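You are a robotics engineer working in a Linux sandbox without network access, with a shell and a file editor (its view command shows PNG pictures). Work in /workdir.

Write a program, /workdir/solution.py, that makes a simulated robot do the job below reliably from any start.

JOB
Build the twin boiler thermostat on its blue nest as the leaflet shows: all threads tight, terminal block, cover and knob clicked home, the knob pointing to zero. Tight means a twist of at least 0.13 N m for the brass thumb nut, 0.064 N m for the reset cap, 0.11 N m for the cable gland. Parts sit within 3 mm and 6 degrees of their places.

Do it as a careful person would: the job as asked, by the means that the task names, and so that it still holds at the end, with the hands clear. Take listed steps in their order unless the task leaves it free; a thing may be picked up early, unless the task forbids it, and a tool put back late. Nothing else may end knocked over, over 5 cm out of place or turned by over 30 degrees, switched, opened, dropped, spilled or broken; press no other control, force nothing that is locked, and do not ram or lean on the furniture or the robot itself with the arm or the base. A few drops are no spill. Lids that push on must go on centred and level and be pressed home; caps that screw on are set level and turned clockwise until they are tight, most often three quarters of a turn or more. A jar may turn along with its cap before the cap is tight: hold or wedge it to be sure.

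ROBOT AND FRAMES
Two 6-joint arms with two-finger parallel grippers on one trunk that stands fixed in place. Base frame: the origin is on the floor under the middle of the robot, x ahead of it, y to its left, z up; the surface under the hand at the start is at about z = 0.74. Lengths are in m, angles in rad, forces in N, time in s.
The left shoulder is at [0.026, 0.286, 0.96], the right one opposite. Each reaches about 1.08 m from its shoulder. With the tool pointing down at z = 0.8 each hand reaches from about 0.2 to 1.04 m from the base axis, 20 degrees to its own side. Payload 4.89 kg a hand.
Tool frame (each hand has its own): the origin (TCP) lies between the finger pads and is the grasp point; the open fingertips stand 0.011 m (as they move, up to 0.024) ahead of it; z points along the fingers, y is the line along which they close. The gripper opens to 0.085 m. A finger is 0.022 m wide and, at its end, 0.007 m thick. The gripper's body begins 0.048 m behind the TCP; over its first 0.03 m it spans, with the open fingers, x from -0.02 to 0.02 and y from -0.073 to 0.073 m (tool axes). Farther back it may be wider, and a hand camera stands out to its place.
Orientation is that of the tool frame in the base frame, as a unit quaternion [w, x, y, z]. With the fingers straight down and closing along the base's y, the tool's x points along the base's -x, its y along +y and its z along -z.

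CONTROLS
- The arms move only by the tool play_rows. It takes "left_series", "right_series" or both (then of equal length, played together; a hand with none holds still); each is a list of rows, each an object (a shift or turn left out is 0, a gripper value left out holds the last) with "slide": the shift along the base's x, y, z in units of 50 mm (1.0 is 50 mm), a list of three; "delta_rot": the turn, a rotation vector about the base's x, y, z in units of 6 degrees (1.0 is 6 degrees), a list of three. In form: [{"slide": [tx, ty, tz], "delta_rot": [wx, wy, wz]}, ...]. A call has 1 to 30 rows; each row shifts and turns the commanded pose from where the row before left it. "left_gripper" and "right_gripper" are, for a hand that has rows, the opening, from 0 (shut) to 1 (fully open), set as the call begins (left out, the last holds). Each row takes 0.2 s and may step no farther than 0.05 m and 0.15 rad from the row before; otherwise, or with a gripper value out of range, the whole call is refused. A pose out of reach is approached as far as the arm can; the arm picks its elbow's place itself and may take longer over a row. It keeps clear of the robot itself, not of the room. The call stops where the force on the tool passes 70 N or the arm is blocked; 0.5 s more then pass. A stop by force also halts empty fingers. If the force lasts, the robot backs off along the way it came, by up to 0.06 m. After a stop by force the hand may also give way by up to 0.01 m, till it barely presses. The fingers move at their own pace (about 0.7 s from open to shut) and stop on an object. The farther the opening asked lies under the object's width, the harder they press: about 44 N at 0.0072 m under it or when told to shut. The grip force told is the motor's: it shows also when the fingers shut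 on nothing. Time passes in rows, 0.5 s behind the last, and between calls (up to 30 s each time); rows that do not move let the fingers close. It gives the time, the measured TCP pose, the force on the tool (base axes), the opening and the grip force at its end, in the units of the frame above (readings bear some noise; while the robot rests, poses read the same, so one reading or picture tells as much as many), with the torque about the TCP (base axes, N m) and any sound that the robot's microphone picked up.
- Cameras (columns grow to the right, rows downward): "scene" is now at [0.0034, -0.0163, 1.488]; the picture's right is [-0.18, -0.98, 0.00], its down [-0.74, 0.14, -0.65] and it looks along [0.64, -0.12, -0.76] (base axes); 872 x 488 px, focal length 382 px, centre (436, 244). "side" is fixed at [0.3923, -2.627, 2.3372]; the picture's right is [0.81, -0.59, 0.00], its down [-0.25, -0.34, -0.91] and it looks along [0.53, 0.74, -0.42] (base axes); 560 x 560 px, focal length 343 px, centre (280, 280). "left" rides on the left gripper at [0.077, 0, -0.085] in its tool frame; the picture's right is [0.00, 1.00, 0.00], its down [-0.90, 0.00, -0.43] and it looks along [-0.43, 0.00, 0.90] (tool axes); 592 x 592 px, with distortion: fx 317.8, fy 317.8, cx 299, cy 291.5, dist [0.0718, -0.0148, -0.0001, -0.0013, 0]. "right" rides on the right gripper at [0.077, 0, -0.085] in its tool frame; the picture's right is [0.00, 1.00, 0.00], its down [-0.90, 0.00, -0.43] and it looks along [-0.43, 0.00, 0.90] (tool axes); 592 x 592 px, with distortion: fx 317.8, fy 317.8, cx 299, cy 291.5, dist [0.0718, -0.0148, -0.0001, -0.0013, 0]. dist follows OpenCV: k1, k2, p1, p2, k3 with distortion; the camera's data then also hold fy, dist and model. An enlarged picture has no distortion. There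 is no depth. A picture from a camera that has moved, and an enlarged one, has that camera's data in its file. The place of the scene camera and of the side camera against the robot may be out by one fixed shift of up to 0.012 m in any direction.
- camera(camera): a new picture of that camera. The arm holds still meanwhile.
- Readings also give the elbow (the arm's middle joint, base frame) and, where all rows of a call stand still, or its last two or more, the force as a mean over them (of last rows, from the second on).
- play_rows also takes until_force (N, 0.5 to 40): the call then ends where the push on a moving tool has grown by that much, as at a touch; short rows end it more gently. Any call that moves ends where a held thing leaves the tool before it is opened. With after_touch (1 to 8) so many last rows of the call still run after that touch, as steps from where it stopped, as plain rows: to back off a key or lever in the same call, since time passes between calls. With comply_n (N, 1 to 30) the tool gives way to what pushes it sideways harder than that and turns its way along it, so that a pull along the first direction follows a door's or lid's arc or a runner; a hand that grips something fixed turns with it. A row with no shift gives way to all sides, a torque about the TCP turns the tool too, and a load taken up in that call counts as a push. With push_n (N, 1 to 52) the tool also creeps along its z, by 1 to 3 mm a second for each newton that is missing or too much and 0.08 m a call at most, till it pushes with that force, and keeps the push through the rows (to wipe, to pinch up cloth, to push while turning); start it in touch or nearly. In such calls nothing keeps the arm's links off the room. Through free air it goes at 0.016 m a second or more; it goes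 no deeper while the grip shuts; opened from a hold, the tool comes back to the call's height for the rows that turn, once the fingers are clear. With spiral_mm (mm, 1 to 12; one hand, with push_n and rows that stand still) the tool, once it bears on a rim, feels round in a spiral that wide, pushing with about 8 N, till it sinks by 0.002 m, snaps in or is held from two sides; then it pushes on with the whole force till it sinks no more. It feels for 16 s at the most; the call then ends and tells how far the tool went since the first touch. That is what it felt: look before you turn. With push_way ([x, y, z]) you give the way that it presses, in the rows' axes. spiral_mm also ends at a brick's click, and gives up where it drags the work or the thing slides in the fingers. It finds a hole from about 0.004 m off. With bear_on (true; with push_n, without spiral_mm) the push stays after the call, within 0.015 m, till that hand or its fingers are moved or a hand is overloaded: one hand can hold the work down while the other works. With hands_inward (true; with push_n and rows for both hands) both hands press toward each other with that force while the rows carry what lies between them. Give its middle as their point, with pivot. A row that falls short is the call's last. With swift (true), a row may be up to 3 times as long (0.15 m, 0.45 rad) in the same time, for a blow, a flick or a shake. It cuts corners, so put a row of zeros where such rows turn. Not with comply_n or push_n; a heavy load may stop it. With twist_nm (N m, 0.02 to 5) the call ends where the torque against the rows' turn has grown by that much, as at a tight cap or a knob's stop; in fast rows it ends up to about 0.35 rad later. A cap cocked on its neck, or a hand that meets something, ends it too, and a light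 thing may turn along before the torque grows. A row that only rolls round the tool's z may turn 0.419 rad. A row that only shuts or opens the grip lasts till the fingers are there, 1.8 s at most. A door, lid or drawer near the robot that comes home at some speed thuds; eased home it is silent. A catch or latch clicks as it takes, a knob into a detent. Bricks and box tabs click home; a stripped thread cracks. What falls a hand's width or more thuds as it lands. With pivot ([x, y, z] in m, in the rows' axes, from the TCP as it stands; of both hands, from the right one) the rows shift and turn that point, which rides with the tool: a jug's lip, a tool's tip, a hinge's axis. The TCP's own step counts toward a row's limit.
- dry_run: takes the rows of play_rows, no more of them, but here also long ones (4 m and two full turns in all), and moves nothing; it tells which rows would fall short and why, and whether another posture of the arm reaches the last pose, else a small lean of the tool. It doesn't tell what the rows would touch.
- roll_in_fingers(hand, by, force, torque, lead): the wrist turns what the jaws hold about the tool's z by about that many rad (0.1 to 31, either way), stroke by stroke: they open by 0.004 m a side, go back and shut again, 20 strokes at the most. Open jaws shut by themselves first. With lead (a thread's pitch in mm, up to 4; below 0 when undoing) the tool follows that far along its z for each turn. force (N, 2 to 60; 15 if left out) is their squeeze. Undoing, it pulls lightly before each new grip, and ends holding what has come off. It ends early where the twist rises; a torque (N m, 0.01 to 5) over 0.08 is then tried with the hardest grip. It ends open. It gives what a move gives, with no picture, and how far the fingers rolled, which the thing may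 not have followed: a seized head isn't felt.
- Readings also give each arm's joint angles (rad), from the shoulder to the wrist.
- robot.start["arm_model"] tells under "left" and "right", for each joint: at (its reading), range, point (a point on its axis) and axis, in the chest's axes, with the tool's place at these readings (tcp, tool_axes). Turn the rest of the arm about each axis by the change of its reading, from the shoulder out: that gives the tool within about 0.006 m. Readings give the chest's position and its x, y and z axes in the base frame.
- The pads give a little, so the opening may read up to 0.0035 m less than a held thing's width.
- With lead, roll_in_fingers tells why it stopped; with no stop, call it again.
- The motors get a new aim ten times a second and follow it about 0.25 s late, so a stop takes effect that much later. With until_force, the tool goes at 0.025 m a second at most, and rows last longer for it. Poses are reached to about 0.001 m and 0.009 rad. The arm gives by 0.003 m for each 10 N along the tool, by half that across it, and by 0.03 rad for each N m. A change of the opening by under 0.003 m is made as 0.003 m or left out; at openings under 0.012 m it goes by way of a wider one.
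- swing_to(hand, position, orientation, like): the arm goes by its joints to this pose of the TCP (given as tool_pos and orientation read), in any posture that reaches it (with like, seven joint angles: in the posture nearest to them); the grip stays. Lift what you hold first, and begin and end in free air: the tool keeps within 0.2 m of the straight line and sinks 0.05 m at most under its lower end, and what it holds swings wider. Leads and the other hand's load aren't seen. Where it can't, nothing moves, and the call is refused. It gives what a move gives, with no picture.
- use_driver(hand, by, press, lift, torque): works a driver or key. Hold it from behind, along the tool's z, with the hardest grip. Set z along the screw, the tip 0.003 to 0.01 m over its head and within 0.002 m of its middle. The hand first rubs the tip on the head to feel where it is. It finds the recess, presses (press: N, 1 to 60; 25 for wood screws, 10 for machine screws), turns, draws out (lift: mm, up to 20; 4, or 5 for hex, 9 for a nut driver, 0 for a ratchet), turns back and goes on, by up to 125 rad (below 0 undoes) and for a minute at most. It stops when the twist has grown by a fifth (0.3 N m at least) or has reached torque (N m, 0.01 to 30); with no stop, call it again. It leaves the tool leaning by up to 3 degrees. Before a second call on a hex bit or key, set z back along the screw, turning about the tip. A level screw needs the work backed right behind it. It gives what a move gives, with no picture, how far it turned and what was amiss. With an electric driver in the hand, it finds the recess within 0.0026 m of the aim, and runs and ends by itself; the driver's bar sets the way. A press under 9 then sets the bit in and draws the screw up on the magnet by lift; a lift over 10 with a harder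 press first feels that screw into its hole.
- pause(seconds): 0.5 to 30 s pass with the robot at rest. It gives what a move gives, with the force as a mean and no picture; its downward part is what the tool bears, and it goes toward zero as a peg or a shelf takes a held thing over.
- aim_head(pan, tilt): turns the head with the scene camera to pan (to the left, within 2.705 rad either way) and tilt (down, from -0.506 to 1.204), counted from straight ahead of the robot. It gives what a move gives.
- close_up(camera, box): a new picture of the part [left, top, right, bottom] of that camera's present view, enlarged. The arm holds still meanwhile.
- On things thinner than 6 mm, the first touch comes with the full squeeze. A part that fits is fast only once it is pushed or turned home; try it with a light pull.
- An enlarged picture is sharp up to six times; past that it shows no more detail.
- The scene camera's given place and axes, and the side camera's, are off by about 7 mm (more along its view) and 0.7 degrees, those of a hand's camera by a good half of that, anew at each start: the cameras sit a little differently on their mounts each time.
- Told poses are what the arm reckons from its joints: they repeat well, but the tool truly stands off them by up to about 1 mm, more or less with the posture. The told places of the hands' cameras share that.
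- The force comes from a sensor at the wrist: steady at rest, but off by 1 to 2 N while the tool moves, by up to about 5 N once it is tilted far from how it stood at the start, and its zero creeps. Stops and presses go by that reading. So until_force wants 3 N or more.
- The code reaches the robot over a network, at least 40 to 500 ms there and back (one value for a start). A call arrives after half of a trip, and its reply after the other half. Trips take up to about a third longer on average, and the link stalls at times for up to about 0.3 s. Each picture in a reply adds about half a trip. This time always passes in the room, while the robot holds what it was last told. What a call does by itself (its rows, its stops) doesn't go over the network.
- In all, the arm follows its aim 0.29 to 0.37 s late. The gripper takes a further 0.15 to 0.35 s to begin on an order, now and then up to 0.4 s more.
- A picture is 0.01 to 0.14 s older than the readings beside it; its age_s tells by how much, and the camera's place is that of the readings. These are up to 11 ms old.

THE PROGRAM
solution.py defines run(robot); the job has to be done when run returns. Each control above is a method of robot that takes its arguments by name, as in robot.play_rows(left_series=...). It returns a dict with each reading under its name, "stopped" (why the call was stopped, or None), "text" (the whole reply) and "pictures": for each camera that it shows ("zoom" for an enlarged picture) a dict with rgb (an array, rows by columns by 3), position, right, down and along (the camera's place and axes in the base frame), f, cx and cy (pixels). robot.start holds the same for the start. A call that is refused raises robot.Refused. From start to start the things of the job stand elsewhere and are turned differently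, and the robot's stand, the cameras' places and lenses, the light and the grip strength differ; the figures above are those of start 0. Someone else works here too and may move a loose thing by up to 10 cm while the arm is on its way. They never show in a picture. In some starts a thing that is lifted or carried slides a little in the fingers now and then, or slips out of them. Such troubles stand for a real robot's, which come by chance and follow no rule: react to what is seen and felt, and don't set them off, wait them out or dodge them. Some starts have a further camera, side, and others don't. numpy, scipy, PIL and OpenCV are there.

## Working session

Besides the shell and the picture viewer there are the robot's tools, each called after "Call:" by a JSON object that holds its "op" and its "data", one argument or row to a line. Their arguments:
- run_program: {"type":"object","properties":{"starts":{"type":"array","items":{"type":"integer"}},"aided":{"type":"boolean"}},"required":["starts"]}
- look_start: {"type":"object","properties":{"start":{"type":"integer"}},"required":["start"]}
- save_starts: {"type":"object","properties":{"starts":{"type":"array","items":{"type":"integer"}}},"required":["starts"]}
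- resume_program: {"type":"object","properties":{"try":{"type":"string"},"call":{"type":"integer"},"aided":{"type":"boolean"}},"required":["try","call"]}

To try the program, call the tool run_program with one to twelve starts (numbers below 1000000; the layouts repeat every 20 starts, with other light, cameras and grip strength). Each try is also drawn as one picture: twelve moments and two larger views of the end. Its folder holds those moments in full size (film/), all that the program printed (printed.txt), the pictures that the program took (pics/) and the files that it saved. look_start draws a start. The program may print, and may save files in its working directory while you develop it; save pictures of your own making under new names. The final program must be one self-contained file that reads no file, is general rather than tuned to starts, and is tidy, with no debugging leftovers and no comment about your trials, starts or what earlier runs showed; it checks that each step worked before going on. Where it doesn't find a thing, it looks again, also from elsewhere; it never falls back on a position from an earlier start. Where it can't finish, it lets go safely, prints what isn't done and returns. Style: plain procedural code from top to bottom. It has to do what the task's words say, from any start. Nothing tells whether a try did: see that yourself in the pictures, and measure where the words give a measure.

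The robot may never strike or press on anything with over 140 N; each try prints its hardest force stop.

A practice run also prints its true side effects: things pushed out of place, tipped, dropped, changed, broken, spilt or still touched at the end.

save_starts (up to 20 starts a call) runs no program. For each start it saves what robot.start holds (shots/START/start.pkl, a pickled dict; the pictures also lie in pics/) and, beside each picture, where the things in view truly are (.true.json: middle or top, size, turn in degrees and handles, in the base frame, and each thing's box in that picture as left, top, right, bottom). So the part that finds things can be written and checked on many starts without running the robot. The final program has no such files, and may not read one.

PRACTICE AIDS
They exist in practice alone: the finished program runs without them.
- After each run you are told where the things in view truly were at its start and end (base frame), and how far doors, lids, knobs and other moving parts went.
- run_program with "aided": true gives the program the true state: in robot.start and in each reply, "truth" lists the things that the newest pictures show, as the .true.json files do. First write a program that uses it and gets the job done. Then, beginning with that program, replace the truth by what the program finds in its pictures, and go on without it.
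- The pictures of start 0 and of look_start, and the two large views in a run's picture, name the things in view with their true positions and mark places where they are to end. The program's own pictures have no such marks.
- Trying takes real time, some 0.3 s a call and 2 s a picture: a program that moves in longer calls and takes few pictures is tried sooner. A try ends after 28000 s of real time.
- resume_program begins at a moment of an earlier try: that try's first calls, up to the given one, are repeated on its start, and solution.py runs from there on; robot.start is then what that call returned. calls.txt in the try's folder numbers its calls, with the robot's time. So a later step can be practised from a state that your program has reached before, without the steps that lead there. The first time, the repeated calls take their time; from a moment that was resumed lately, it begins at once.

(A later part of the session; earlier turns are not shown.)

Call:
{"op": "run_program", "data": {
  "starts": [79,80,81,82,83,84,85,86]
}}

```text
start 79: the program ran to its end; ended at 1531 s after 725 calls; force stops 0; side effects: none; picture: runs/024_start79/film.png
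truly, at the start (base frame, m): thermostat chassis middle [0.628, 0.193, 0.78], turned 178.0 degrees; bulb sensor middle [0.724, 0.036, 0.759], turned 83.0 degrees; ceramic switch deck middle [0.572, 0.421, 0.755], turned 95.0 degrees; push pin middle [0.641, 0.079, 0.75], turned -144.0 degrees; copper contact blade middle [0.546, 0.107, 0.744], turned -110.0 degrees; return spring middle [0.635, -0.074, 0.747], turned -75.0 degrees; bulb sensor middle [0.898, 0.027, 0.751], turned -134.0 degrees; ceramic switch deck middle [0.937, 0.304, 0.755], turned -84.0 degrees; push pin middle [0.7, 0.278, 0.75], turned -161.0 degrees; copper contact blade middle [0.846, 0.43, 0.744], turned -82.0 degrees; return spring middle [0.715, -0.31, 0.747], turned 33.0 degrees; spindle bridge middle [0.556, -0.065, 0.765], turned 61.0 degrees; dial bezel middle [0.653, -0.129, 0.744], turned 13.0 degrees; terminal block middle [0.766, -0.165, 0.748], turned -62.0 degrees; brass thumb nut middle [0.771, -0.296, 0.745], turned 118.0 degrees; brass thumb nut middle [0.768, -0.377, 0.745], turned -103.0 degrees
truly, at the end (base frame, m): thermostat chassis middle [0.72, 0.0, 0.845], turned -90.0 degrees; bulb sensor middle [0.72, 0.035, 0.791], turned -75.0 degrees; ceramic switch deck middle [0.72, -0.012, 0.847], turned -90.0 degrees; push pin middle [0.72, 0.035, 0.84], turned 141.0 degrees; copper contact blade middle [0.72, 0.036, 0.855], turned 90.0 degrees; bulb sensor middle [0.72, -0.012, 0.791], turned -106.0 degrees; ceramic switch deck middle [0.72, 0.036, 0.847], turned -91.0 degrees; push pin middle [0.72, -0.013, 0.84], turned 109.0 degrees; copper contact blade middle [0.72, -0.012, 0.855], turned 90.0 degrees; spindle bridge middle [0.72, 0.012, 0.885], turned -90.0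 degrees; dial bezel middle [0.72, 0.036, 0.891], turned 27.0 degrees; thermostat cover middle [0.72, 0.0, 0.854], turned -90.0 degrees; pointer knob middle [0.72, 0.036, 0.901], turned -90.0 degrees; reset cap middle [0.72, -0.012, 0.895], turned 7.0 degrees; cable gland middle [0.72, -0.064, 0.898], turned -35.0 degrees
 r819] spring [ 74. -85.   7.] up[-0.    0.01  1.  ] left w10 z8.8 0>0 way1.0 to SEAT 1s
      insert spring True h[0.98] off[0.21 0.67] calls1
  [326 t664 r862] spring [310.  -5.   7.] up[-0.02 -0.01  1.  ] right w10 z8.8 1>0 way1.0 to SEAT 1s
      insert spring True h[0.82] off[-0.24  0.19] calls1
  [348 t704 r921] terminal [165.  46.   8.] up[0. 0. 1.] right w16 z6.9 7>7 way1.0 to [ 200. -130.    8.] up[0. 0. 1.] 14s
  [367 t745 r956] terminal [ 200. -130.    8.] up[-0. -0.  1.] right w40 z6.6 0>0 way1.0 to SEAT 0s
      insert terminal True h[1.5] off[ 0.43 -0.24] calls1
  [389 t786 r1009] bridge [  65. -164.   26.] up[ 0.06 -0.22  0.97] right w31 z1.8 13>0 way1.0 to SEAT 2s
      insert bridge True h[0.58] off[-0.39  0.33] calls1
  [410 t824 r1050] nut [377.  48.   5.] up[ 0.06 -0.01  1.  ] right w20 z3.7 4>0 way1.0 to SEAT 0s
      insert nut True h[4.82] off[0.19 0.13] calls1
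      tighten nut 0.211 calls9
      screw nut True turned 6.00
  [465 t958 r1304] nut [296.  52.   5.] up[ 0.06 -0.    1.  ] right w20 z3.7 4>0 way1.0 to SEAT 0s
      insert nut True h[4.8] off[-0.43 -0.07] calls1
      tighten nut 0.189 calls10
      screw nut True turned 6.01
  [521 t1094 r1596] cover [128. 147.  29.] up[ 0.    1.   -0.01] right w71 z35.6 45>45 way1.0 to [ 200. -130.   88.] up[-1.  0.  0.] 11s
  [540 t1140 r1648] cover [ 201. -130.   88.] up[-1.  0. -0.] right w58 z63.1 45>45 way1.0 to [460.  40.  38.] up[0. 0. 1.] 11s
  [559 t1184 r1690] cover [460.  40.  38.] up[ 0. -0.  1.] right w58 z51.0 0>0 way1.0 to SEAT 0s
      insert cover True h[0.75] off[0.47 0.38] calls1
  [581 t1229 r1763] gland [ 413. -145.   11.] up[ 1.   -0.   -0.01] right w23 z11.1 46>45 way1.0 to gland ring 10s
  [602 t1274 r1802] gland [ 325. -125.   19.] up[0.01 0.   1.  ] right w23 z11.3 0>0 way1.0 to SEAT 0s
      insert gland True h[4.32] off[0.27 0.05] calls1
      tighten gland 0.160 calls6
      screw gland True turned 2.97
  [642 t1360 r1963] cap [277. -90.   8.] up[-0. -0.  1.] right w21 z5.0 0>0 way1.0 to SEAT 1s
      insert cap True h[2.41] off[ 0.2  -0.67] calls1
      tighten cap 0.111 calls5
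      screw cap True turned 2.99
  [681 t1444 r2137] bezel [129. -67.   3.] up[0. 0. 1.] right w44 z3.4 7>7 way1.0 to SEAT 1s
      insert bezel True h[-0.05] off[0.33 0.13] calls1
  [702 t1482 r2188] knob [280. 108.  10.] up[0.01 0.01 1.  ] right w28 z7.5 1>0 way1.0 to SEAT 1s
      insert knob True h[2.69] off[0.11 0.19] calls1
The thermostat is built.
[725 t1531 r2262] end rss 252

start 80: the program ran to its end; ended at 1356 s after 785 calls; force stops 0; side effects: none; picture: runs/024_start80/film.png
truly, at the start (base frame, m): thermostat chassis middle [0.559, 0.173, 0.78], turned -7.0 degrees; bulb sensor middle [0.8, -0.14, 0.751], turned -67.0 degrees; ceramic switch deck middle [0.513, 0.284, 0.755], turned 158.0 degrees; push pin middle [0.642, 0.251, 0.75], turned -19.0 degrees; copper contact blade middle [0.706, 0.134, 0.744], turned -132.0 degrees; return spring middle [0.593, -0.355, 0.747], turned 161.0 degrees; bulb sensor middle [0.809, 0.146, 0.751], turned 60.0 degrees; ceramic switch deck middle [0.82, -0.03, 0.755], turned -9.0 degrees; push pin middle [0.809, 0.221, 0.75], turned 91.0 degrees; copper contact blade middle [0.749, 0.347, 0.744], turned -154.0 degrees; return spring middle [0.578, -0.326, 0.747], turned -27.0 degrees; spindle bridge middle [0.495, -0.019, 0.765], turned 89.0 degrees; dial bezel middle [0.693, -0.434, 0.744], turned -135.0 degrees; terminal block middle [0.786, -0.403, 0.748], turned 20.0 degrees; brass thumb nut middle [0.498, 0.045, 0.746], turned -123.0 degrees; brass thumb nut middle [0.545, -0.027, 0.745], turned 171.0 degrees
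truly, at the end (base frame, m): thermostat chassis middle [0.67, -0.1, 0.845], turned -90.0 degrees; bulb sensor middle [0.67, -0.064, 0.791], turned -61.0 degrees; ceramic switch deck middle [0.67, -0.112, 0.847], turned -91.0 degrees; push pin middle [0.67, -0.113, 0.84], turned -50.0 degrees; copper contact blade middle [0.67, -0.112, 0.855], turned 89.0 degrees; bulb sensor middle [0.67, -0.112, 0.791], turned -31.0 degrees; ceramic switch deck middle [0.67, -0.064, 0.847], turned -90.0 degrees; push pin middle [0.67, -0.065, 0.84], turned 0.0 degrees; copper contact blade middle [0.67, -0.064, 0.855], turned 90.0 degrees; spindle bridge middle [0.67, -0.088, 0.885], turned -90.0 degrees; dial bezel middle [0.67, -0.065, 0.891], turned -106.0 degrees; brass thumb nut middle [0.67, -0.148, 0.875], turned -43.0 degrees; brass thumb nut middle [0.67, -0.028, 0.875], turned -80.0 degrees; thermostat cover middle [0.67, -0.1, 0.854], turned -90.0 degrees; pointer knob middle [0.67, -0.064, 0.901], turned -90.0 degrees; reset cap middle [0.67, -0.112, 0.895], turned -120.0 degrees
-92.   7.] up[-0.02 -0.    1.  ] right w10 z8.8 1>0 way1.0 to SEAT 1s
      insert spring True h[0.0] off[-0.01 -0.52] calls1
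  [364 t605 r857] spring [255. -77.   7.] up[-0.   -0.01  1.  ] right w10 z8.8 0>0 way1.0 to SEAT 1s
      insert spring True h[0.76] off[ 0.88 -0.21] calls1
  [385 t632 r892] terminal [303. 116.   8.] up[-0.01 -0.    1.  ] right w40 z6.6 1>0 way1.0 to SEAT 2s
      insert terminal True h[1.39] off[0.44 0.2 ] calls1
  [407 t664 r942] bridge [ -81. -174.   25.] up[0.09 0.01 1.  ] right w31 z-1.7 5>0 way1.0 to SEAT 4s
      insert bridge True h[0.12] off[0.62 0.34] calls1
  [428 t697 r981] nut [ -73. -125.    5.] up[-0.06  0.03  1.  ] right w20 z3.7 4>0 way1.0 to SEAT 0s
      insert nut True h[5.08] off[-0.07  0.17] calls1
      tighten nut 0.181 calls14
      screw nut True turned 6.01
  [488 t812 r1216] nut [-145. -173.    6.] up[-0.24  0.03  0.97] right w20 z4.7 14>0 way1.0 to SEAT 0s
      insert nut True h[4.64] off[ 0.09 -0.52] calls1
      tighten nut 0.171 calls29
      screw nut True turned 5.99
  [563 t954 r1541] cover [177.  85.  29.] up[-0.  1.  0.] right w71 z35.6 45>45 way1.0 to [-100. -130.   88.] up[1. 0. 0.] 8s
  [582 t993 r1588] cover [-100. -131.   88.] up[1. 0. 0.] right w58 z63.1 45>45 way1.0 to [210. 130.  38.] up[0. 0. 1.] 8s
  [601 t1032 r1631] cover [210. 131.  39.] up[0. 0. 1.] right w58 z51.0 0>0 way1.0 to SEAT 0s
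      insert cover True h[1.24] off[0.34 0.87] calls1
  [623 t1072 r1700] gland [270. -36.  14.] up[ 0.63 -0.63 -0.45] right w23 z20.5 12>14 way1.0 to [-100. -130.   12.] up[ 1.    0.   -0.02] 11s
  [642 t1109 r1741] gland [-100. -130.   11.] up[ 0.71 -0.71 -0.02] right w23 z11.1 46>45 way1.0 to gland ring 9s
  [663 t1146 r1777] gland [ 326. -125.   19.] up[ 0.01 -0.    1.  ] right w23 z11.3 1>0 way1.0 to SEAT 0s
      insert gland True h[4.64] off[0.53 0.59] calls1
      tighten gland 0.181 calls6
      screw gland True turned 2.97
  [703 t1217 r1918] cap [  97. -128.    8.] up[-0.  0.  1.] right w21 z5.0 0>0 way1.0 to SEAT 1s
      insert cap True h[2.64] off[ 0.28 -0.4 ] calls1
      tighten cap 0.130 calls4
      screw cap True turned 2.97
  [741 t1287 r2065] bezel [334.  23.   3.] up[0. 0. 1.] right w44 z1.7 0>0 way1.0 to SEAT 1s
      insert bezel True h[-0.36] off[ 0.29 -0.54] calls1
  [762 t1317 r2108] knob [401. -68.  10.] up[-0.01  0.01  1.  ] right w28 z7.5 1>0 way1.0 to SEAT 1s
      insert knob True h[2.4] off[-0.12  0.21] calls1
The thermostat is built.
[785 t1356 r2179] end rss 254

start 81: the program ran to its end; ended at 2153 s after 975 calls; force stops 0; side effects: none; picture: runs/024_start81/film.png
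truly, at the start (base frame, m): thermostat chassis middle [0.511, 0.02, 0.78], turned 151.0 degrees; bulb sensor middle [0.852, 0.282, 0.751], turned 7.0 degrees; ceramic switch deck middle [0.792, 0.454, 0.755], turned -79.0 degrees; push pin middle [0.757, 0.163, 0.75], turned 69.0 degrees; copper contact blade middle [0.45, 0.303, 0.744], turned 128.0 degrees; return spring middle [0.522, -0.459, 0.747], turned 74.0 degrees; bulb sensor middle [0.693, 0.007, 0.751], turned 57.0 degrees; ceramic switch deck middle [0.606, 0.213, 0.755], turned 150.0 degrees; push pin middle [0.779, 0.039, 0.75], turned 63.0 degrees; copper contact blade middle [0.636, 0.112, 0.744], turned -57.0 degrees; return spring middle [0.75, -0.25, 0.747], turned 152.0 degrees; spindle bridge middle [0.784, -0.154, 0.758], turned 87.0 degrees; dial bezel middle [0.641, -0.471, 0.744], turned 159.0 degrees; terminal block middle [0.476, -0.311, 0.748], turned 30.0 degrees; brass thumb nut middle [0.461, -0.103, 0.745], turned -136.0 degrees; brass thumb nut middle [0.549, -0.064, 0.745], turned -152.0 degrees
truly, at the end (base frame, m): thermostat chassis middle [0.62, -0.05, 0.845], turned -90.0 degrees; bulb sensor middle [0.62, -0.062, 0.791], turned -109.0 degrees; ceramic switch deck middle [0.62, -0.014, 0.847], turned -90.0 degrees; push pin middle [0.62, -0.062, 0.84], turned -22.0 degrees; copper contact blade middle [0.62, -0.062, 0.855], turned 90.0 degrees; bulb sensor middle [0.62, -0.014, 0.791], turned 75.0 degrees; ceramic switch deck middle [0.62, -0.062, 0.847], turned -90.0 degrees; push pin middle [0.62, -0.014, 0.84], turned -12.0 degrees; copper contact blade middle [0.62, -0.014, 0.855], turned 90.0 degrees; return spring middle [0.62, -0.079, 0.859], turned -149.0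 degrees; spindle bridge middle [0.621, -0.038, 0.885], turned -90.0 degrees; dial bezel middle [0.62, -0.014, 0.891], turned -125.0 degrees; brass thumb nut middle [0.62, -0.098, 0.875], turned -132.0 degrees; brass thumb nut middle [0.62, 0.022, 0.875], turned -141.0 degrees; thermostat cover middle [0.62, -0.05, 0.854], turned -90.0 degrees; pointer knob middle [0.621, -0.014, 0.901], turned -90.0 degrees
     insert nut True h[4.61] off[ 0.23 -0.2 ] calls1
      tighten nut 0.190 calls9
      screw nut True turned 6.03
  [731 t1623 r2270] cover [375. 207.  29.] up[ 0.    1.   -0.01] right w71 z35.6 45>45 way1.0 to [310. 120.  88.] up[-1.  0.  0.] 12s
  [750 t1670 r2323] cover [309. 120.  88.] up[-1.  0.  0.] right w58 z63.1 45>45 way1.0 to [310. 120.  38.] up[0. 0. 1.] 11s
  [769 t1716 r2366] cover [309. 120.  38.] up[-0.  0.  1.] right w58 z51.0 0>0 way1.0 to SEAT 0s
      insert cover True h[0.71] off[0.18 0.85] calls1
  [791 t1760 r2438] gland [197.  28.  11.] up[ 1.   -0.01 -0.03] right w23 z12.8 35>60 way1.0 to gland ring 10s
  [812 t1805 r2477] gland [ 326. -125.   19.] up[ 0.01 -0.    1.  ] right w23 z11.3 1>0 way1.0 to SEAT 0s
      insert gland True h[3.93] off[-0.02  0.86] calls1
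      tighten gland 0.191 calls5
      screw gland True turned 2.96
  [851 t1891 r2631] cap [ 145. -123.    8.] up[-0.01 -0.    1.  ] right w21 z5.0 0>0 way1.0 to SEAT 1s
      insert cap True h[3.02] off[ 0.36 -0.03] calls1
      tighten cap 0.111 calls6
      screw cap True turned 2.96
  [891 t1975 r2788] bezel [421.  21.   4.] up[ 0.01 -0.    1.  ] right w44 z1.7 0>0 way1.0 to SEAT 1s
      travel failed right bring 1 calls stopped in row 5 (right hand): the held thing left the tool; the commanded pose is now the measured one
    [901 t1995 r2804] PUT FAILED bezel held
    [901 t1995 r2804] SET ASIDE bezel gap0.0
    [904 t2001 r2808] LOOK FOR bezel [236.  11. 121.] up[ 0. -0.  1.] tumbled
      search bezel 1s e0.77 c0.50 [293.  15.   4.] up[0. 0. 1.]
      search bezel anyhow 5s e0.77 c0.50 [293.  15.   4.] up[0. 0. 1.]
    [912 t2019 r2827] -> [293.  15.   4.] up[0. 0. 1.]
  [912 t2019 r2828] bezel [293.  15.   4.] up[0. 0. 1.] right w44 z1.7 0>0 way1.0 to SEAT 1s
    [919 t2038 r2839] TAKE FAILED bezel lost
    [919 t2038 r2839] LOOK FOR bezel [293.  15.   4.] up[0. 0. 1.] tumbled
      search bezel 1s e0.71 c0.50 [330. -28.   4.] up[-0. -0.  1.]
      search bezel anyhow 3s e0.71 c0.50 [330. -28.   4.] up[-0. -0.  1.]
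    [927 t2056 r2856] -> [330. -28.   4.] up[-0. -0.  1.]
  [927 t2056 r2857] bezel [330. -28.   4.] up[-0. -0.  1.] right w44 z1.7 0>0 way1.0 to SEAT 1s
      insert bezel True h[-0.16] off[ 0.2  -0.23] calls1
  [948 t2098 r2901] knob [ 82. -99.  11.] up[-0.  0.  1.] right w28 z10.5 0>0 way1.0 to SEAT 1s
      insert knob True h[1.93] off[-0.02 -0.39] calls1
    [969 t2137 r2960] PRESS ON knob
The thermostat is built.
[975 t2152 r2986] end rss 264

start 82: the program ran to its end; ended at 1487 s after 777 calls; force stops 0; side effects: none; picture: runs/024_start82/film.png
truly, at the start (base frame, m): thermostat chassis middle [0.545, 0.185, 0.783], turned -90.0 degrees; bulb sensor middle [0.761, 0.369, 0.751], turned 77.0 degrees; ceramic switch deck middle [0.776, 0.046, 0.755], turned 73.0 degrees; push pin middle [0.624, 0.128, 0.75], turned -178.0 degrees; copper contact blade middle [0.682, 0.206, 0.744], turned 71.0 degrees; return spring middle [0.854, 0.066, 0.747], turned -28.0 degrees; bulb sensor middle [0.841, 0.144, 0.751], turned -24.0 degrees; ceramic switch deck middle [0.694, 0.127, 0.755], turned 85.0 degrees; push pin middle [0.531, 0.334, 0.75], turned -50.0 degrees; return spring middle [0.663, -0.519, 0.747], turned -22.0 degrees; spindle bridge middle [0.557, -0.013, 0.768], turned -64.0 degrees; dial bezel middle [0.599, -0.426, 0.744], turned 70.0 degrees; terminal block middle [0.514, -0.241, 0.748], turned 17.0 degrees; brass thumb nut middle [0.492, -0.149, 0.745], turned -90.0 degrees; brass thumb nut middle [0.754, -0.21, 0.745], turned 85.0 degrees; thermostat cover middle [0.744, -0.405, 0.769], turned 13.0 degrees
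truly, at the end (base frame, m): thermostat chassis middle [0.67, -0.05, 0.845], turned -90.0 degrees; bulb sensor middle [0.67, -0.062, 0.791], turned -105.0 degrees; ceramic switch deck middle [0.67, -0.014, 0.847], turned -90.0 degrees; push pin middle [0.669, -0.014, 0.84], turned 103.0 degrees; copper contact blade middle [0.67, -0.062, 0.855], turned -90.0 degrees; return spring middle [0.67, -0.078, 0.859], turned -76.0 degrees; bulb sensor middle [0.67, -0.014, 0.791], turned 47.0 degrees; ceramic switch deck middle [0.67, -0.062, 0.847], turned -90.0 degrees; push pin middle [0.67, -0.062, 0.84], turned -143.0 degrees; spindle bridge middle [0.67, -0.038, 0.885], turned -90.0 degrees; dial bezel middle [0.67, -0.014, 0.891], turned 115.0 degrees; brass thumb nut middle [0.67, 0.022, 0.875], turned 165.0 degrees; thermostat cover middle [0.67, -0.05, 0.854], turned -90.0 degrees; pointer knob middle [0.67, -0.014, 0.901], turned -89.0 degrees; reset cap middle [0.67, -0.062, 0.895], turned -163.0 degrees; cable gland middle [0.67, -0.114, 0.898], turned 160.0 degrees
0.94 [110.  68.   5.] up[-0.    0.03  1.  ]
      search nut anyhow 2s e0.79 c0.94 [110.  68.   5.] up[-0.03  0.01  1.  ]
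    [430 t776 r1050] -> [110.  68.   5.] up[-0.  0.  1.]
  [430 t776 r1051] nut [110.  68.   5.] up[-0.  0.  1.] right w20 z2.2 0>0 way1.0 to SEAT 0s
      insert nut True h[5.24] off[-0.14 -0.5 ] calls1
      tighten nut 0.184 calls7
      screw nut True turned 6.01
  [483 t900 r1303] nut [  98. -178.    5.] up[-0.05  0.02  1.  ] right w20 z3.7 3>0 way1.0 to SEAT 0s
      insert nut True h[4.89] off[ 0.34 -0.1 ] calls1
      tighten nut 0.204 calls10
      screw nut True turned 6.01
  [539 t1026 r1586] cover [356.  74.  29.] up[ 0.  1. -0.] right w71 z35.6 45>45 way1.0 to [ 170. -130.   88.] up[-1.  0.  0.] 10s
  [558 t1066 r1634] cover [ 170. -130.   88.] up[-1. -0.  0.] right w58 z63.1 45>45 way1.0 to [460.  60.  38.] up[0. 0. 1.] 10s
      in hand cover True scores [] pads[1.48 0.07 3.28] r[ 0.23 -0.34 -0.  ] n1014 gap58.1
  [577 t1106 r1672] cover [460.  60.  38.] up[0. 0. 1.] right w58 z51.0 0>0 way1.0 to SEAT 0s
      insert cover True h[0.79] off[0.31 0.42] calls1
  [599 t1147 r1745] gland [ 462. -143.   11.] up[ 1.    0.02 -0.03] right w23 z12.2 62>30 way1.0 to gland ring 10s
  [620 t1188 r1781] gland [ 324. -125.   19.] up[0.01 0.   1.  ] right w23 z11.3 0>0 way1.0 to SEAT 1s
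      insert gland True h[4.09] off[0.66 0.99] calls1
      tighten gland 0.169 calls5
      screw gland True turned 2.97
  [659 t1265 r1933] cap [ 327. -194.    8.] up[-0.01 -0.01  1.  ] right w21 z5.0 1>0 way1.0 to SEAT 0s
    [666 t1276 r1943] TAKE FAILED cap lost
    [666 t1276 r1943] LOOK FOR cap [ 326. -194.    8.] up[-0.  0.  1.] 
      search cap 1s e0.84 c0.96 [ 401. -175.    8.] up[-0.01 -0.    1.  ]
    [674 t1293 r1960] -> [ 401. -175.    8.] up[-0. -0.  1.]
  [674 t1293 r1960] cap [ 401. -175.    8.] up[-0. -0.  1.] right w21 z5.0 0>0 way1.0 to SEAT 0s
      insert cap True h[3.45] off[ 0.48 -0.35] calls1
      tighten cap 0.109 calls6
      screw cap True turned 3.01
  [714 t1372 r2126] bezel [376. -71.   4.] up[ 0. -0.  1.] right w44 z1.7 0>0 way1.0 to SEAT 1s
      insert bezel True h[0.4] off[ 0.15 -0.17] calls1
  [735 t1406 r2181] knob [ 91. -83.  11.] up[ 0. -0.  1.] right w28 z7.4 7>7 way1.0 to [ 140. -120.   11.] up[0. 0. 1.] 10s
  [754 t1445 r2222] knob [ 140. -120.   11.] up[ 0. -0.  1.] right w28 z7.5 0>0 way1.0 to SEAT 0s
      insert knob True h[2.28] off[-0.46  0.37] calls1
The thermostat is built.
[777 t1487 r2289] end rss 258

start 83: the program ran to its end; ended at 1601 s after 803 calls; force stops 0; side effects: none; picture: runs/024_start83/film.png
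truly, at the start (base frame, m): thermostat chassis middle [0.495, 0.185, 0.783], turned -90.0 degrees; bulb sensor middle [0.619, -0.082, 0.786], turned 140.0 degrees; ceramic switch deck middle [0.765, 0.073, 0.755], turned 69.0 degrees; push pin middle [0.783, 0.155, 0.75], turned 74.0 degrees; copper contact blade middle [0.83, 0.252, 0.744], turned -145.0 degrees; return spring middle [0.811, -0.041, 0.747], turned -151.0 degrees; bulb sensor middle [0.582, 0.138, 0.751], turned 51.0 degrees; ceramic switch deck middle [0.534, -0.078, 0.755], turned 144.0 degrees; push pin middle [0.633, 0.344, 0.75], turned 14.0 degrees; copper contact blade middle [0.459, 0.324, 0.744], turned -73.0 degrees; return spring middle [0.55, -0.236, 0.747], turned -138.0 degrees; spindle bridge middle [0.517, -0.31, 0.766], turned -16.0 degrees; dial bezel middle [0.513, -0.29, 0.744], turned 145.0 degrees; terminal block middle [0.665, -0.272, 0.748], turned -106.0 degrees; brass thumb nut middle [0.448, -0.441, 0.745], turned 54.0 degrees; brass thumb nut middle [0.766, -0.184, 0.745], turned 74.0 degrees
truly, at the end (base frame, m): thermostat chassis middle [0.62, -0.05, 0.845], turned -90.0 degrees; bulb sensor middle [0.62, -0.014, 0.791], turned -117.0 degrees; ceramic switch deck middle [0.62, -0.062, 0.847], turned -89.0 degrees; push pin middle [0.62, -0.063, 0.84], turned 102.0 degrees; copper contact blade middle [0.62, -0.015, 0.855], turned 91.0 degrees; bulb sensor middle [0.62, -0.062, 0.791], turned -134.0 degrees; ceramic switch deck middle [0.62, -0.014, 0.847], turned -89.0 degrees; push pin middle [0.62, -0.015, 0.84], turned -76.0 degrees; copper contact blade middle [0.62, -0.063, 0.855], turned -89.0 degrees; dial bezel middle [0.621, -0.014, 0.891], turned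 145.0 degrees; brass thumb nut middle [0.62, 0.022, 0.875], turned -147.0 degrees; thermostat cover middle [0.62, -0.05, 0.854], turned -90.0 degrees; pointer knob middle [0.62, -0.014, 0.901], turned -90.0 degrees; reset cap middle [0.62, -0.062, 0.895], turned 50.0 degrees; cable gland middle [0.62, -0.114, 0.898], turned -24.0 degrees
ED bridge lost
    [435 t818 r1069] LOOK FOR bridge [ 260. -103.   27.] up[0.01 0.   1.  ] 
      search bezel 1s e0.37 c0.50 [ 240. -106.    4.] up[-0.01 -0.01  1.  ]
      search bridge 2s e0.60 c0.85 [ 260. -103.   27.] up[ 0. -0.  1.]
      search bridge anyhow 6s e0.60 c0.85 [ 260. -103.   27.] up[ 0. -0.  1.]
    [443 t837 r1092] -> [ 260. -103.   27.] up[ 0. -0.  1.]
  [443 t837 r1093] bridge [ 260. -103.   27.] up[ 0. -0.  1.] left w31 z1.8 0>0 way1.0 to SEAT 1s
      insert bridge True h[1.16] off[-0.3  -0.42] calls1
  [465 t885 r1146] nut [134. 147.   6.] up[ 0.03 -0.03  1.  ] right w20 z3.7 2>0 way1.0 to SEAT 0s
      insert nut True h[4.8] off[0.28 0.78] calls1
      tighten nut 0.190 calls9
      screw nut True turned 6.01
  [521 t1014 r1379] nut [ 391. -172.    5.] up[-0.05 -0.01  1.  ] right w20 z3.7 3>0 way1.0 to SEAT 0s
      insert nut True h[4.65] off[-0.09  0.59] calls1
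      tighten nut 0.209 calls8
      screw nut True turned 6.00
  [575 t1136 r1619] cover [268. 146.  29.] up[-0.  1. -0.] right w71 z35.6 45>45 way1.0 to [270. 140.  88.] up[1. 0. 0.] 11s
      in hand cover True scores [] pads[-0.08  0.03  0.5 ] r[0.07 0.14 0.05] n679 gap70.8
  [594 t1178 r1669] cover [269. 141.  88.] up[ 1.  0. -0.] right w58 z63.1 45>45 way1.0 to [370.  50.  38.] up[0. 0. 1.] 11s
  [613 t1223 r1713] cover [370.  50.  38.] up[-0.  0.  1.] right w58 z51.0 0>0 way1.0 to SEAT 0s
      insert cover True h[1.95] off[0.18 0.85] calls1
  [635 t1265 r1786] gland [381. -80.  11.] up[ 1.   -0.   -0.02] right w23 z11.1 46>45 way1.0 to gland ring 8s
  [656 t1308 r1825] gland [ 325. -124.   19.] up[ 0.01 -0.    1.  ] right w23 z11.3 0>0 way1.0 to SEAT 1s
      insert gland True h[4.17] off[0.21 0.81] calls1
      tighten gland 0.169 calls7
      screw gland True turned 2.94
  [697 t1391 r2006] cap [-43.  85.   8.] up[0.01 0.   1.  ] right w21 z6.0 7>7 way1.0 to [370.  50.   8.] up[0. 0. 1.] 9s
  [717 t1438 r2052] cap [371.  50.   8.] up[-0. -0.  1.] right w21 z5.0 0>0 way1.0 to SEAT 0s
      insert cap True h[2.37] off[ 0.27 -0.02] calls1
      tighten cap 0.240 calls8
      screw cap True turned 2.99
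  [759 t1520 r2228] bezel [ 240. -106.    4.] up[-0.01 -0.01  1.  ] right w44 z1.7 1>0 way1.0 to SEAT 1s
      insert bezel True h[-0.25] off[0.44 0.02] calls1
  [780 t1555 r2274] knob [502.  18.  11.] up[-0.01 -0.01  1.  ] right w28 z7.5 1>0 way1.0 to SEAT 1s
      insert knob True h[2.22] off[0.07 0.13] calls1
The thermostat is built.
[803 t1601 r2340] end rss 268

start 84: the program ran to its end; ended at 1407 s after 738 calls; force stops 0; side effects: none; picture: runs/024_start84/film.png
truly, at the start (base frame, m): thermostat chassis middle [0.593, 0.17, 0.783], turned -90.0 degrees; bulb sensor middle [0.815, -0.025, 0.751], turned -166.0 degrees; ceramic switch deck middle [0.579, 0.342, 0.755], turned 93.0 degrees; push pin middle [0.521, 0.26, 0.75], turned -117.0 degrees; copper contact blade middle [0.692, 0.158, 0.744], turned -143.0 degrees; bulb sensor middle [0.816, 0.098, 0.751], turned 96.0 degrees; ceramic switch deck middle [0.948, 0.313, 0.755], turned -146.0 degrees; push pin middle [0.693, 0.274, 0.75], turned -19.0 degrees; copper contact blade middle [0.763, 0.403, 0.744], turned 171.0 degrees; return spring middle [0.737, -0.192, 0.747], turned -118.0 degrees; spindle bridge middle [0.62, -0.126, 0.764], turned 72.0 degrees; dial bezel middle [0.556, -0.495, 0.744], turned 0.0 degrees; terminal block middle [0.548, -0.143, 0.748], turned 177.0 degrees; brass thumb nut middle [0.577, -0.286, 0.745], turned -144.0 degrees; brass thumb nut middle [0.656, -0.31, 0.745], turned 38.0 degrees; thermostat cover middle [0.8, -0.529, 0.769], turned -91.0 degrees
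truly, at the end (base frame, m): thermostat chassis middle [0.72, -0.05, 0.845], turned -90.0 degrees; bulb sensor middle [0.72, -0.014, 0.791], turned -69.0 degrees; ceramic switch deck middle [0.72, -0.062, 0.847], turned -90.0 degrees; push pin middle [0.72, -0.061, 0.84], turned 152.0 degrees; copper contact blade middle [0.72, -0.013, 0.855], turned 90.0 degrees; bulb sensor middle [0.72, -0.062, 0.791], turned -75.0 degrees; ceramic switch deck middle [0.72, -0.014, 0.847], turned -90.0 degrees; push pin middle [0.72, -0.014, 0.84], turned -109.0 degrees; copper contact blade middle [0.72, -0.061, 0.855], turned 90.0 degrees; return spring middle [0.721, -0.03, 0.859], turned -58.0 degrees; spindle bridge middle [0.72, -0.037, 0.885], turned -90.0 degrees; dial bezel middle [0.72, -0.013, 0.891], turned 14.0 degrees; terminal block middle [0.72, -0.121, 0.824], turned -90.0 degrees; brass thumb nut middle [0.72, 0.022, 0.875], turned 99.0 degrees; thermostat cover middle [0.72, -0.05, 0.854], turned -90.0 degrees; pointer knob middle [0.72, -0.013, 0.901], turned -91.0 degrees
] up[-0. -0.  1.] right w10 z8.8 0>0 way1.0 to SEAT 1s
      insert spring True h[0.34] off[ 0.07 -0.12] calls1
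  [347 t630 r855] terminal [  93. -172.    8.] up[-0.  0.  1.] right w40 z6.6 0>0 way1.0 to SEAT 1s
      insert terminal True h[1.34] off[-0.08  0.23] calls1
  [369 t664 r915] bridge [  76. -100.   24.] up[-0.    0.49  0.87] right w54 z14.8 14>15 way1.0 to [ 120. -130.   18.] up[0. 0. 1.] 14s
  [388 t708 r955] bridge [ 119. -129.   19.] up[-0. -0.  1.] right w31 z2.8 0>0 way1.0 to SEAT 1s
      insert bridge True h[0.52] off[0.28 0.39] calls1
  [409 t742 r992] nut [260. -64.   5.] up[ 0.01 -0.03  1.  ] right w20 z3.7 2>0 way1.0 to SEAT 0s
      insert nut True h[4.72] off[ 0.01 -0.4 ] calls1
      tighten nut 0.183 calls15
      screw nut True turned 6.01
  [470 t869 r1243] nut [ 236. -143.    5.] up[-0.03 -0.03  1.  ] right w20 z3.7 3>0 way1.0 to SEAT 0s
      insert nut True h[4.71] off[ 0.26 -0.61] calls1
      tighten nut 0.181 calls9
      screw nut True turned 5.98
  [525 t992 r1493] cover [479.  81.  28.] up[ 0.   -1.   -0.04] right w71 z35.6 45>45 way1.0 to [330.  60.  88.] up[-1.  0.  0.] 6s
  [544 t1030 r1538] cover [331.  59.  88.] up[-1. -0. -0.] right w58 z63.1 45>45 way1.0 to [330.  60.  38.] up[0. 0. 1.] 9s
    [546 t1045 r1547] TAKE FAILED cover replan
  [546 t1045 r1553] cover [330.  60.  88.] up[ 1. -0.  0.] right w58 z63.1 45>45 way1.0 to [330.  60.  38.] up[0. 0. 1.] 6s
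  [565 t1081 r1593] cover [331.  59.  38.] up[-0.  0.  1.] right w58 z51.0 0>0 way1.0 to SEAT 0s
      insert cover True h[1.26] off[0.04 0.25] calls1
  [587 t1122 r1667] gland [180. -79.  11.] up[ 0.51 -0.86 -0.02] right w23 z11.1 46>45 way1.0 to gland ring 13s
  [608 t1164 r1704] gland [ 326. -125.   19.] up[ 0.01 -0.    1.  ] right w23 z11.3 0>0 way1.0 to SEAT 0s
      insert gland True h[4.22] off[0.42 0.46] calls1
      tighten gland 0.161 calls8
      screw gland True turned 2.99
  [650 t1244 r1843] cap [178. 111.   8.] up[ 0.01 -0.01  1.  ] right w21 z5.0 1>0 way1.0 to SEAT 1s
      insert cap True h[2.97] off[ 0.06 -0.03] calls1
      tighten cap 0.110 calls10
      screw cap True turned 3.01
  [694 t1326 r2020] bezel [ 445. -164.    3.] up[-0.01 -0.    1.  ] right w44 z1.7 1>0 way1.0 to SEAT 1s
      insert bezel True h[0.1] off[0.22 0.35] calls1
  [715 t1362 r2066] knob [256. 155.  10.] up[0.01 0.02 1.  ] right w28 z7.5 1>0 way1.0 to SEAT 1s
      insert knob True h[2.61] off[-0.12 -0.1 ] calls1
The thermostat is built.
[738 t1407 r2138] end rss 255

start 85: the program ran to its end; ended at 1325 s after 757 calls; force stops 0; side effects: none; picture: runs/024_start85/film.png
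truly, at the start (base frame, m): thermostat chassis middle [0.499, 0.109, 0.781], turned 110.0 degrees; bulb sensor middle [0.783, 0.5, 0.751], turned -150.0 degrees; ceramic switch deck middle [0.607, 0.489, 0.755], turned 56.0 degrees; push pin middle [0.729, 0.396, 0.75], turned 52.0 degrees; copper contact blade middle [0.47, 0.398, 0.744], turned -49.0 degrees; return spring middle [0.684, -0.109, 0.747], turned 163.0 degrees; bulb sensor middle [0.592, 0.221, 0.751], turned -171.0 degrees; ceramic switch deck middle [0.463, 0.488, 0.755], turned -111.0 degrees; push pin middle [0.479, 0.24, 0.75], turned -168.0 degrees; copper contact blade middle [0.802, 0.395, 0.744], turned -90.0 degrees; return spring middle [0.768, -0.105, 0.747], turned 97.0 degrees; spindle bridge middle [0.719, 0.187, 0.76], turned 175.0 degrees; dial bezel middle [0.667, -0.394, 0.744], turned -45.0 degrees; terminal block middle [0.768, 0.093, 0.748], turned -71.0 degrees; brass thumb nut middle [0.47, -0.165, 0.745], turned -102.0 degrees; brass thumb nut middle [0.552, -0.052, 0.745], turned 90.0 degrees
truly, at the end (base frame, m): thermostat chassis middle [0.62, 0.05, 0.845], turned -90.0 degrees; bulb sensor middle [0.62, 0.086, 0.791], turned -100.0 degrees; ceramic switch deck middle [0.62, 0.038, 0.847], turned -90.0 degrees; push pin middle [0.62, 0.085, 0.84], turned -83.0 degrees; copper contact blade middle [0.62, 0.037, 0.855], turned -90.0 degrees; bulb sensor middle [0.62, 0.037, 0.791], turned -135.0 degrees; ceramic switch deck middle [0.62, 0.085, 0.847], turned -90.0 degrees; push pin middle [0.62, 0.037, 0.84], turned 101.0 degrees; copper contact blade middle [0.62, 0.085, 0.855], turned 90.0 degrees; return spring middle [0.619, 0.022, 0.859], turned 126.0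 degrees; spindle bridge middle [0.62, 0.062, 0.885], turned -90.0 degrees; dial bezel middle [0.62, 0.086, 0.891], turned 0.0 degrees; terminal block middle [0.619, -0.021, 0.824], turned -91.0 degrees; thermostat cover middle [0.62, 0.05, 0.854], turned -90.0 degrees; pointer knob middle [0.62, 0.086, 0.901], turned -90.0 degrees; reset cap middle [0.62, 0.038, 0.895], turned -56.0 degrees
595 r846] SET ASIDE bridge gap0.0
    [365 t600 r849] LOOK FOR bridge [-137.  100.   91.] up[-0.01 -0.12  0.99] tumbled
      search bridge 1s e0.65 c0.88 [-144.  108.   21.] up[ 0.   -0.13  0.99]
      search bridge anyhow 8s e0.66 c0.88 [-144.  108.   21.] up[ 0.   -0.13  0.99]
    [371 t613 r869] -> [-144.  108.   21.] up[ 0.   -0.13  0.99]
  [371 t613 r870] bridge [-144.  108.   21.] up[ 0.   -0.13  0.99] left w31 z2.8 8>0 way1.0 to SEAT 1s
      insert bridge True h[1.62] off[-0.02 -0.12] calls1
  [392 t652 r911] nut [102. -68.   5.] up[-0. -0.  1.] left w20 z2.2 0>0 way1.0 to SEAT 2s
      insert nut True h[4.94] off[0.03 0.57] calls1
      tighten nut 0.219 calls14
      screw nut True turned 6.01
  [456 t779 r1188] nut [ 215. -150.    5.] up[-0.08  0.01  1.  ] left w20 z3.7 4>0 way1.0 to SEAT 0s
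      insert nut True h[5.06] off[0.57 0.15] calls1
      tighten nut 0.180 calls7
      screw nut True turned 6.01
  [513 t893 r1429] cover [281.  81.  29.] up[ 0.  1. -0.] right w71 z35.6 45>45 way1.0 to [ 140. -120.   88.] up[-1.  0.  0.] 8s
  [533 t932 r1473] cover [ 140. -119.   88.] up[-1.  0. -0.] right w58 z63.1 45>45 way1.0 to [280. 140.  38.] up[0. 0. 1.] 8s
      in hand cover True scores [] pads[ 2.58 -0.01  5.68] r[ 0.02  0.74 -0.01] n1002 gap58.0
  [552 t969 r1510] cover [280. 139.  38.] up[0. 0. 1.] right w58 z51.0 0>0 way1.0 to SEAT 0s
      insert cover True h[1.1] off[-0.24  0.72] calls1
  [574 t1004 r1569] gland [176. -25.  15.] up[ 1.    0.   -0.01] right w23 z8.8 61>30 way1.0 to gland ring 8s
  [595 t1041 r1603] gland [ 323. -126.   19.] up[ 0.01 -0.    1.  ] right w23 z11.3 0>0 way1.0 to SEAT 0s
      insert gland True h[4.68] off[0.17 0.78] calls1
      tighten gland 0.180 calls6
      screw gland True turned 2.97
  [635 t1115 r1751] cap [55. 82.  8.] up[ 0. -0.  1.] right w21 z6.0 7>7 way1.0 to [ 140. -120.    8.] up[0. 0. 1.] 15s
  [654 t1158 r1792] cap [ 140. -121.    8.] up[0. 0. 1.] right w21 z5.0 0>0 way1.0 to SEAT 1s
      insert cap True h[2.58] off[ 0.29 -0.07] calls1
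      tighten cap 0.030 calls12
      tighten cap 0.360 calls9
      screw cap True turned 3.37
  [713 t1255 r2020] bezel [444.  47.   3.] up[ 0.01 -0.01  1.  ] right w44 z2.7 1>0 way1.0 to SEAT 1s
      insert bezel True h[-0.18] off[-0.05  0.23] calls1
  [734 t1286 r2063] knob [467. -51.  10.] up[-0.01  0.    1.  ] right w28 z7.5 1>0 way1.0 to SEAT 1s
      insert knob True h[2.08] off[ 0.23 -0.  ] calls1
The thermostat is built.
[757 t1325 r2128] end rss 259

start 86: the program ran to its end; ended at 1471 s after 949 calls; force stops 0; side effects: none; picture: runs/024_start86/film.png
truly, at the start (base frame, m): thermostat chassis middle [0.746, 0.439, 0.775], turned -137.0 degrees; bulb sensor middle [0.48, 0.313, 0.756], turned -18.0 degrees; ceramic switch deck middle [0.492, 0.504, 0.755], turned 47.0 degrees; push pin middle [0.647, 0.166, 0.75], turned -15.0 degrees; copper contact blade middle [0.612, 0.346, 0.744], turned 178.0 degrees; return spring middle [0.606, -0.092, 0.747], turned -85.0 degrees; bulb sensor middle [0.612, 0.223, 0.751], turned -141.0 degrees; ceramic switch deck middle [0.493, 0.158, 0.755], turned -125.0 degrees; push pin middle [0.614, 0.291, 0.75], turned -153.0 degrees; copper contact blade middle [0.672, 0.271, 0.744], turned 96.0 degrees; return spring middle [0.58, -0.389, 0.747], turned -121.0 degrees; spindle bridge middle [0.494, -0.051, 0.758], turned -51.0 degrees; dial bezel middle [0.513, -0.179, 0.744], turned 173.0 degrees; terminal block middle [0.86, -0.248, 0.748], turned -65.0 degrees; brass thumb nut middle [0.731, -0.23, 0.745], turned -57.0 degrees; brass thumb nut middle [0.689, -0.181, 0.745], turned -39.0 degrees
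truly, at the end (base frame, m): thermostat chassis middle [0.631, 0.048, 0.845], turned -82.0 degrees; bulb sensor middle [0.626, 0.083, 0.791], turned -83.0 degrees; ceramic switch deck middle [0.632, 0.036, 0.847], turned -82.0 degrees; push pin middle [0.625, 0.084, 0.84], turned -5.0 degrees; copper contact blade middle [0.625, 0.084, 0.855], turned 98.0 degrees; bulb sensor middle [0.633, 0.036, 0.791], turned 84.0 degrees; ceramic switch deck middle [0.625, 0.084, 0.847], turned -82.0 degrees; push pin middle [0.632, 0.036, 0.84], turned 127.0 degrees; copper contact blade middle [0.632, 0.037, 0.855], turned -82.0 degrees; spindle bridge middle [0.49, -0.079, 0.758], turned -135.0 degrees; dial bezel middle [0.513, -0.179, 0.744], turned 173.0 degrees; terminal block middle [0.641, -0.022, 0.824], turned 98.0 degrees; brass thumb nut middle [0.731, -0.23, 0.745], turned -57.0 degrees; brass thumb nut middle [0.689, -0.181, 0.745], turned -39.0 degrees; thermostat cover middle [0.738, -0.023, 0.769], turned 81.0 degrees; pointer knob middle [0.587, -0.302, 0.75], turned 52.0 degrees
p30.8
  [721 t1160 r1492] bridge [ 130. -130.   18.] up[-0. -0.  1.] right w31 z2.8 0>0 way1.0 to SEAT 1s
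      in hand bridge True scores [] pads[ 0.04 -0.01  1.26] r[ 0.05 -0.3  -0.05] n1089 gap30.8
    [733 t1173 r1508] PUT FAILED bridge held
    [733 t1173 r1508] SET ASIDE bridge gap30.8
  [744 t1189 r1526] bridge [ 129. -130.   19.] up[-0. -0.  1.] right w31 z2.8 0>0 way1.0 to SEAT 1s
    [756 t1203 r1542] PUT FAILED bridge held
    [756 t1203 r1542] SET ASIDE bridge gap30.8
  [767 t1218 r1558] bridge [ 130. -130.   19.] up[-0. -0.  1.] right w31 z2.8 0>0 way1.0 to SEAT 1s
    [779 t1231 r1574] PUT FAILED bridge held
    [779 t1231 r1574] SET ASIDE bridge gap30.8
  [790 t1247 r1593] bridge [ 130. -130.   19.] up[-0. -0.  1.] right w31 z2.8 0>0 way1.0 to SEAT 1s
    [802 t1261 r1610] PUT FAILED bridge held
    [802 t1261 r1610] SET ASIDE bridge gap30.8
  [813 t1276 r1628] bridge [ 129. -130.   19.] up[-0. -0.  1.] right w31 z2.8 0>0 way1.0 to SEAT 1s
    [825 t1290 r1645] PUT FAILED bridge held
    [825 t1290 r1645] SET ASIDE bridge gap30.8
  [836 t1305 r1665] bridge [ 129. -130.   19.] up[-0. -0.  1.] right w31 z2.8 0>0 way1.0 to SEAT 2s
    [848 t1320 r1683] PUT FAILED bridge held
    [848 t1320 r1683] SET ASIDE bridge gap31.2
      in hand bridge True scores [] pads[0.02 0.01 2.67] r[-0.01  0.07  0.14] n1106 gap30.8
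  [859 t1335 r1702] bridge [ 129. -130.   19.] up[-0. -0.  1.] right w31 z2.8 0>0 way1.0 to SEAT 1s
    [868 t1347 r1712] TAKE FAILED bridge held
    [868 t1347 r1712] SET ASIDE bridge gap0.0
    [871 t1352 r1715] LOOK FOR bridge [ 130. -130.   89.] up[-0.01 -0.    1.  ] tumbled
      search bridge 2s e0.59 c0.85 [ 128. -133.   18.] up[-0. -0.  1.]
      search bridge anyhow 6s e0.59 c0.85 [ 128. -133.   18.] up[-0. -0.  1.]
    [879 t1367 r1737] -> [ 128. -133.   19.] up[-0. -0.  1.]
  [879 t1367 r1737] bridge [ 128. -133.   19.] up[-0. -0.  1.] right w31 z2.8 0>0 way1.0 to SEAT 1s
    [891 t1392 r1761] PUT FAILED bridge held
    [891 t1392 r1761] SET ASIDE bridge gap30.8
  [902 t1407 r1779] bridge [ 129. -130.   19.] up[-0. -0.  1.] right w31 z2.8 0>0 way1.0 to SEAT 1s
    [914 t1422 r1796] PUT FAILED bridge held
    [914 t1422 r1796] SET ASIDE bridge gap30.8
  [925 t1437 r1813] bridge [ 130. -130.   19.] up[-0. -0.  1.] right w31 z2.8 0>0 way1.0 to SEAT 1s
    [937 t1451 r1831] PUT FAILED bridge held
    [937 t1451 r1831] SET ASIDE bridge gap30.8
Not done: bridge, nut, nut, cover, gland, cap, bezel, knob
[949 t1471 r1855] end rss 276
```

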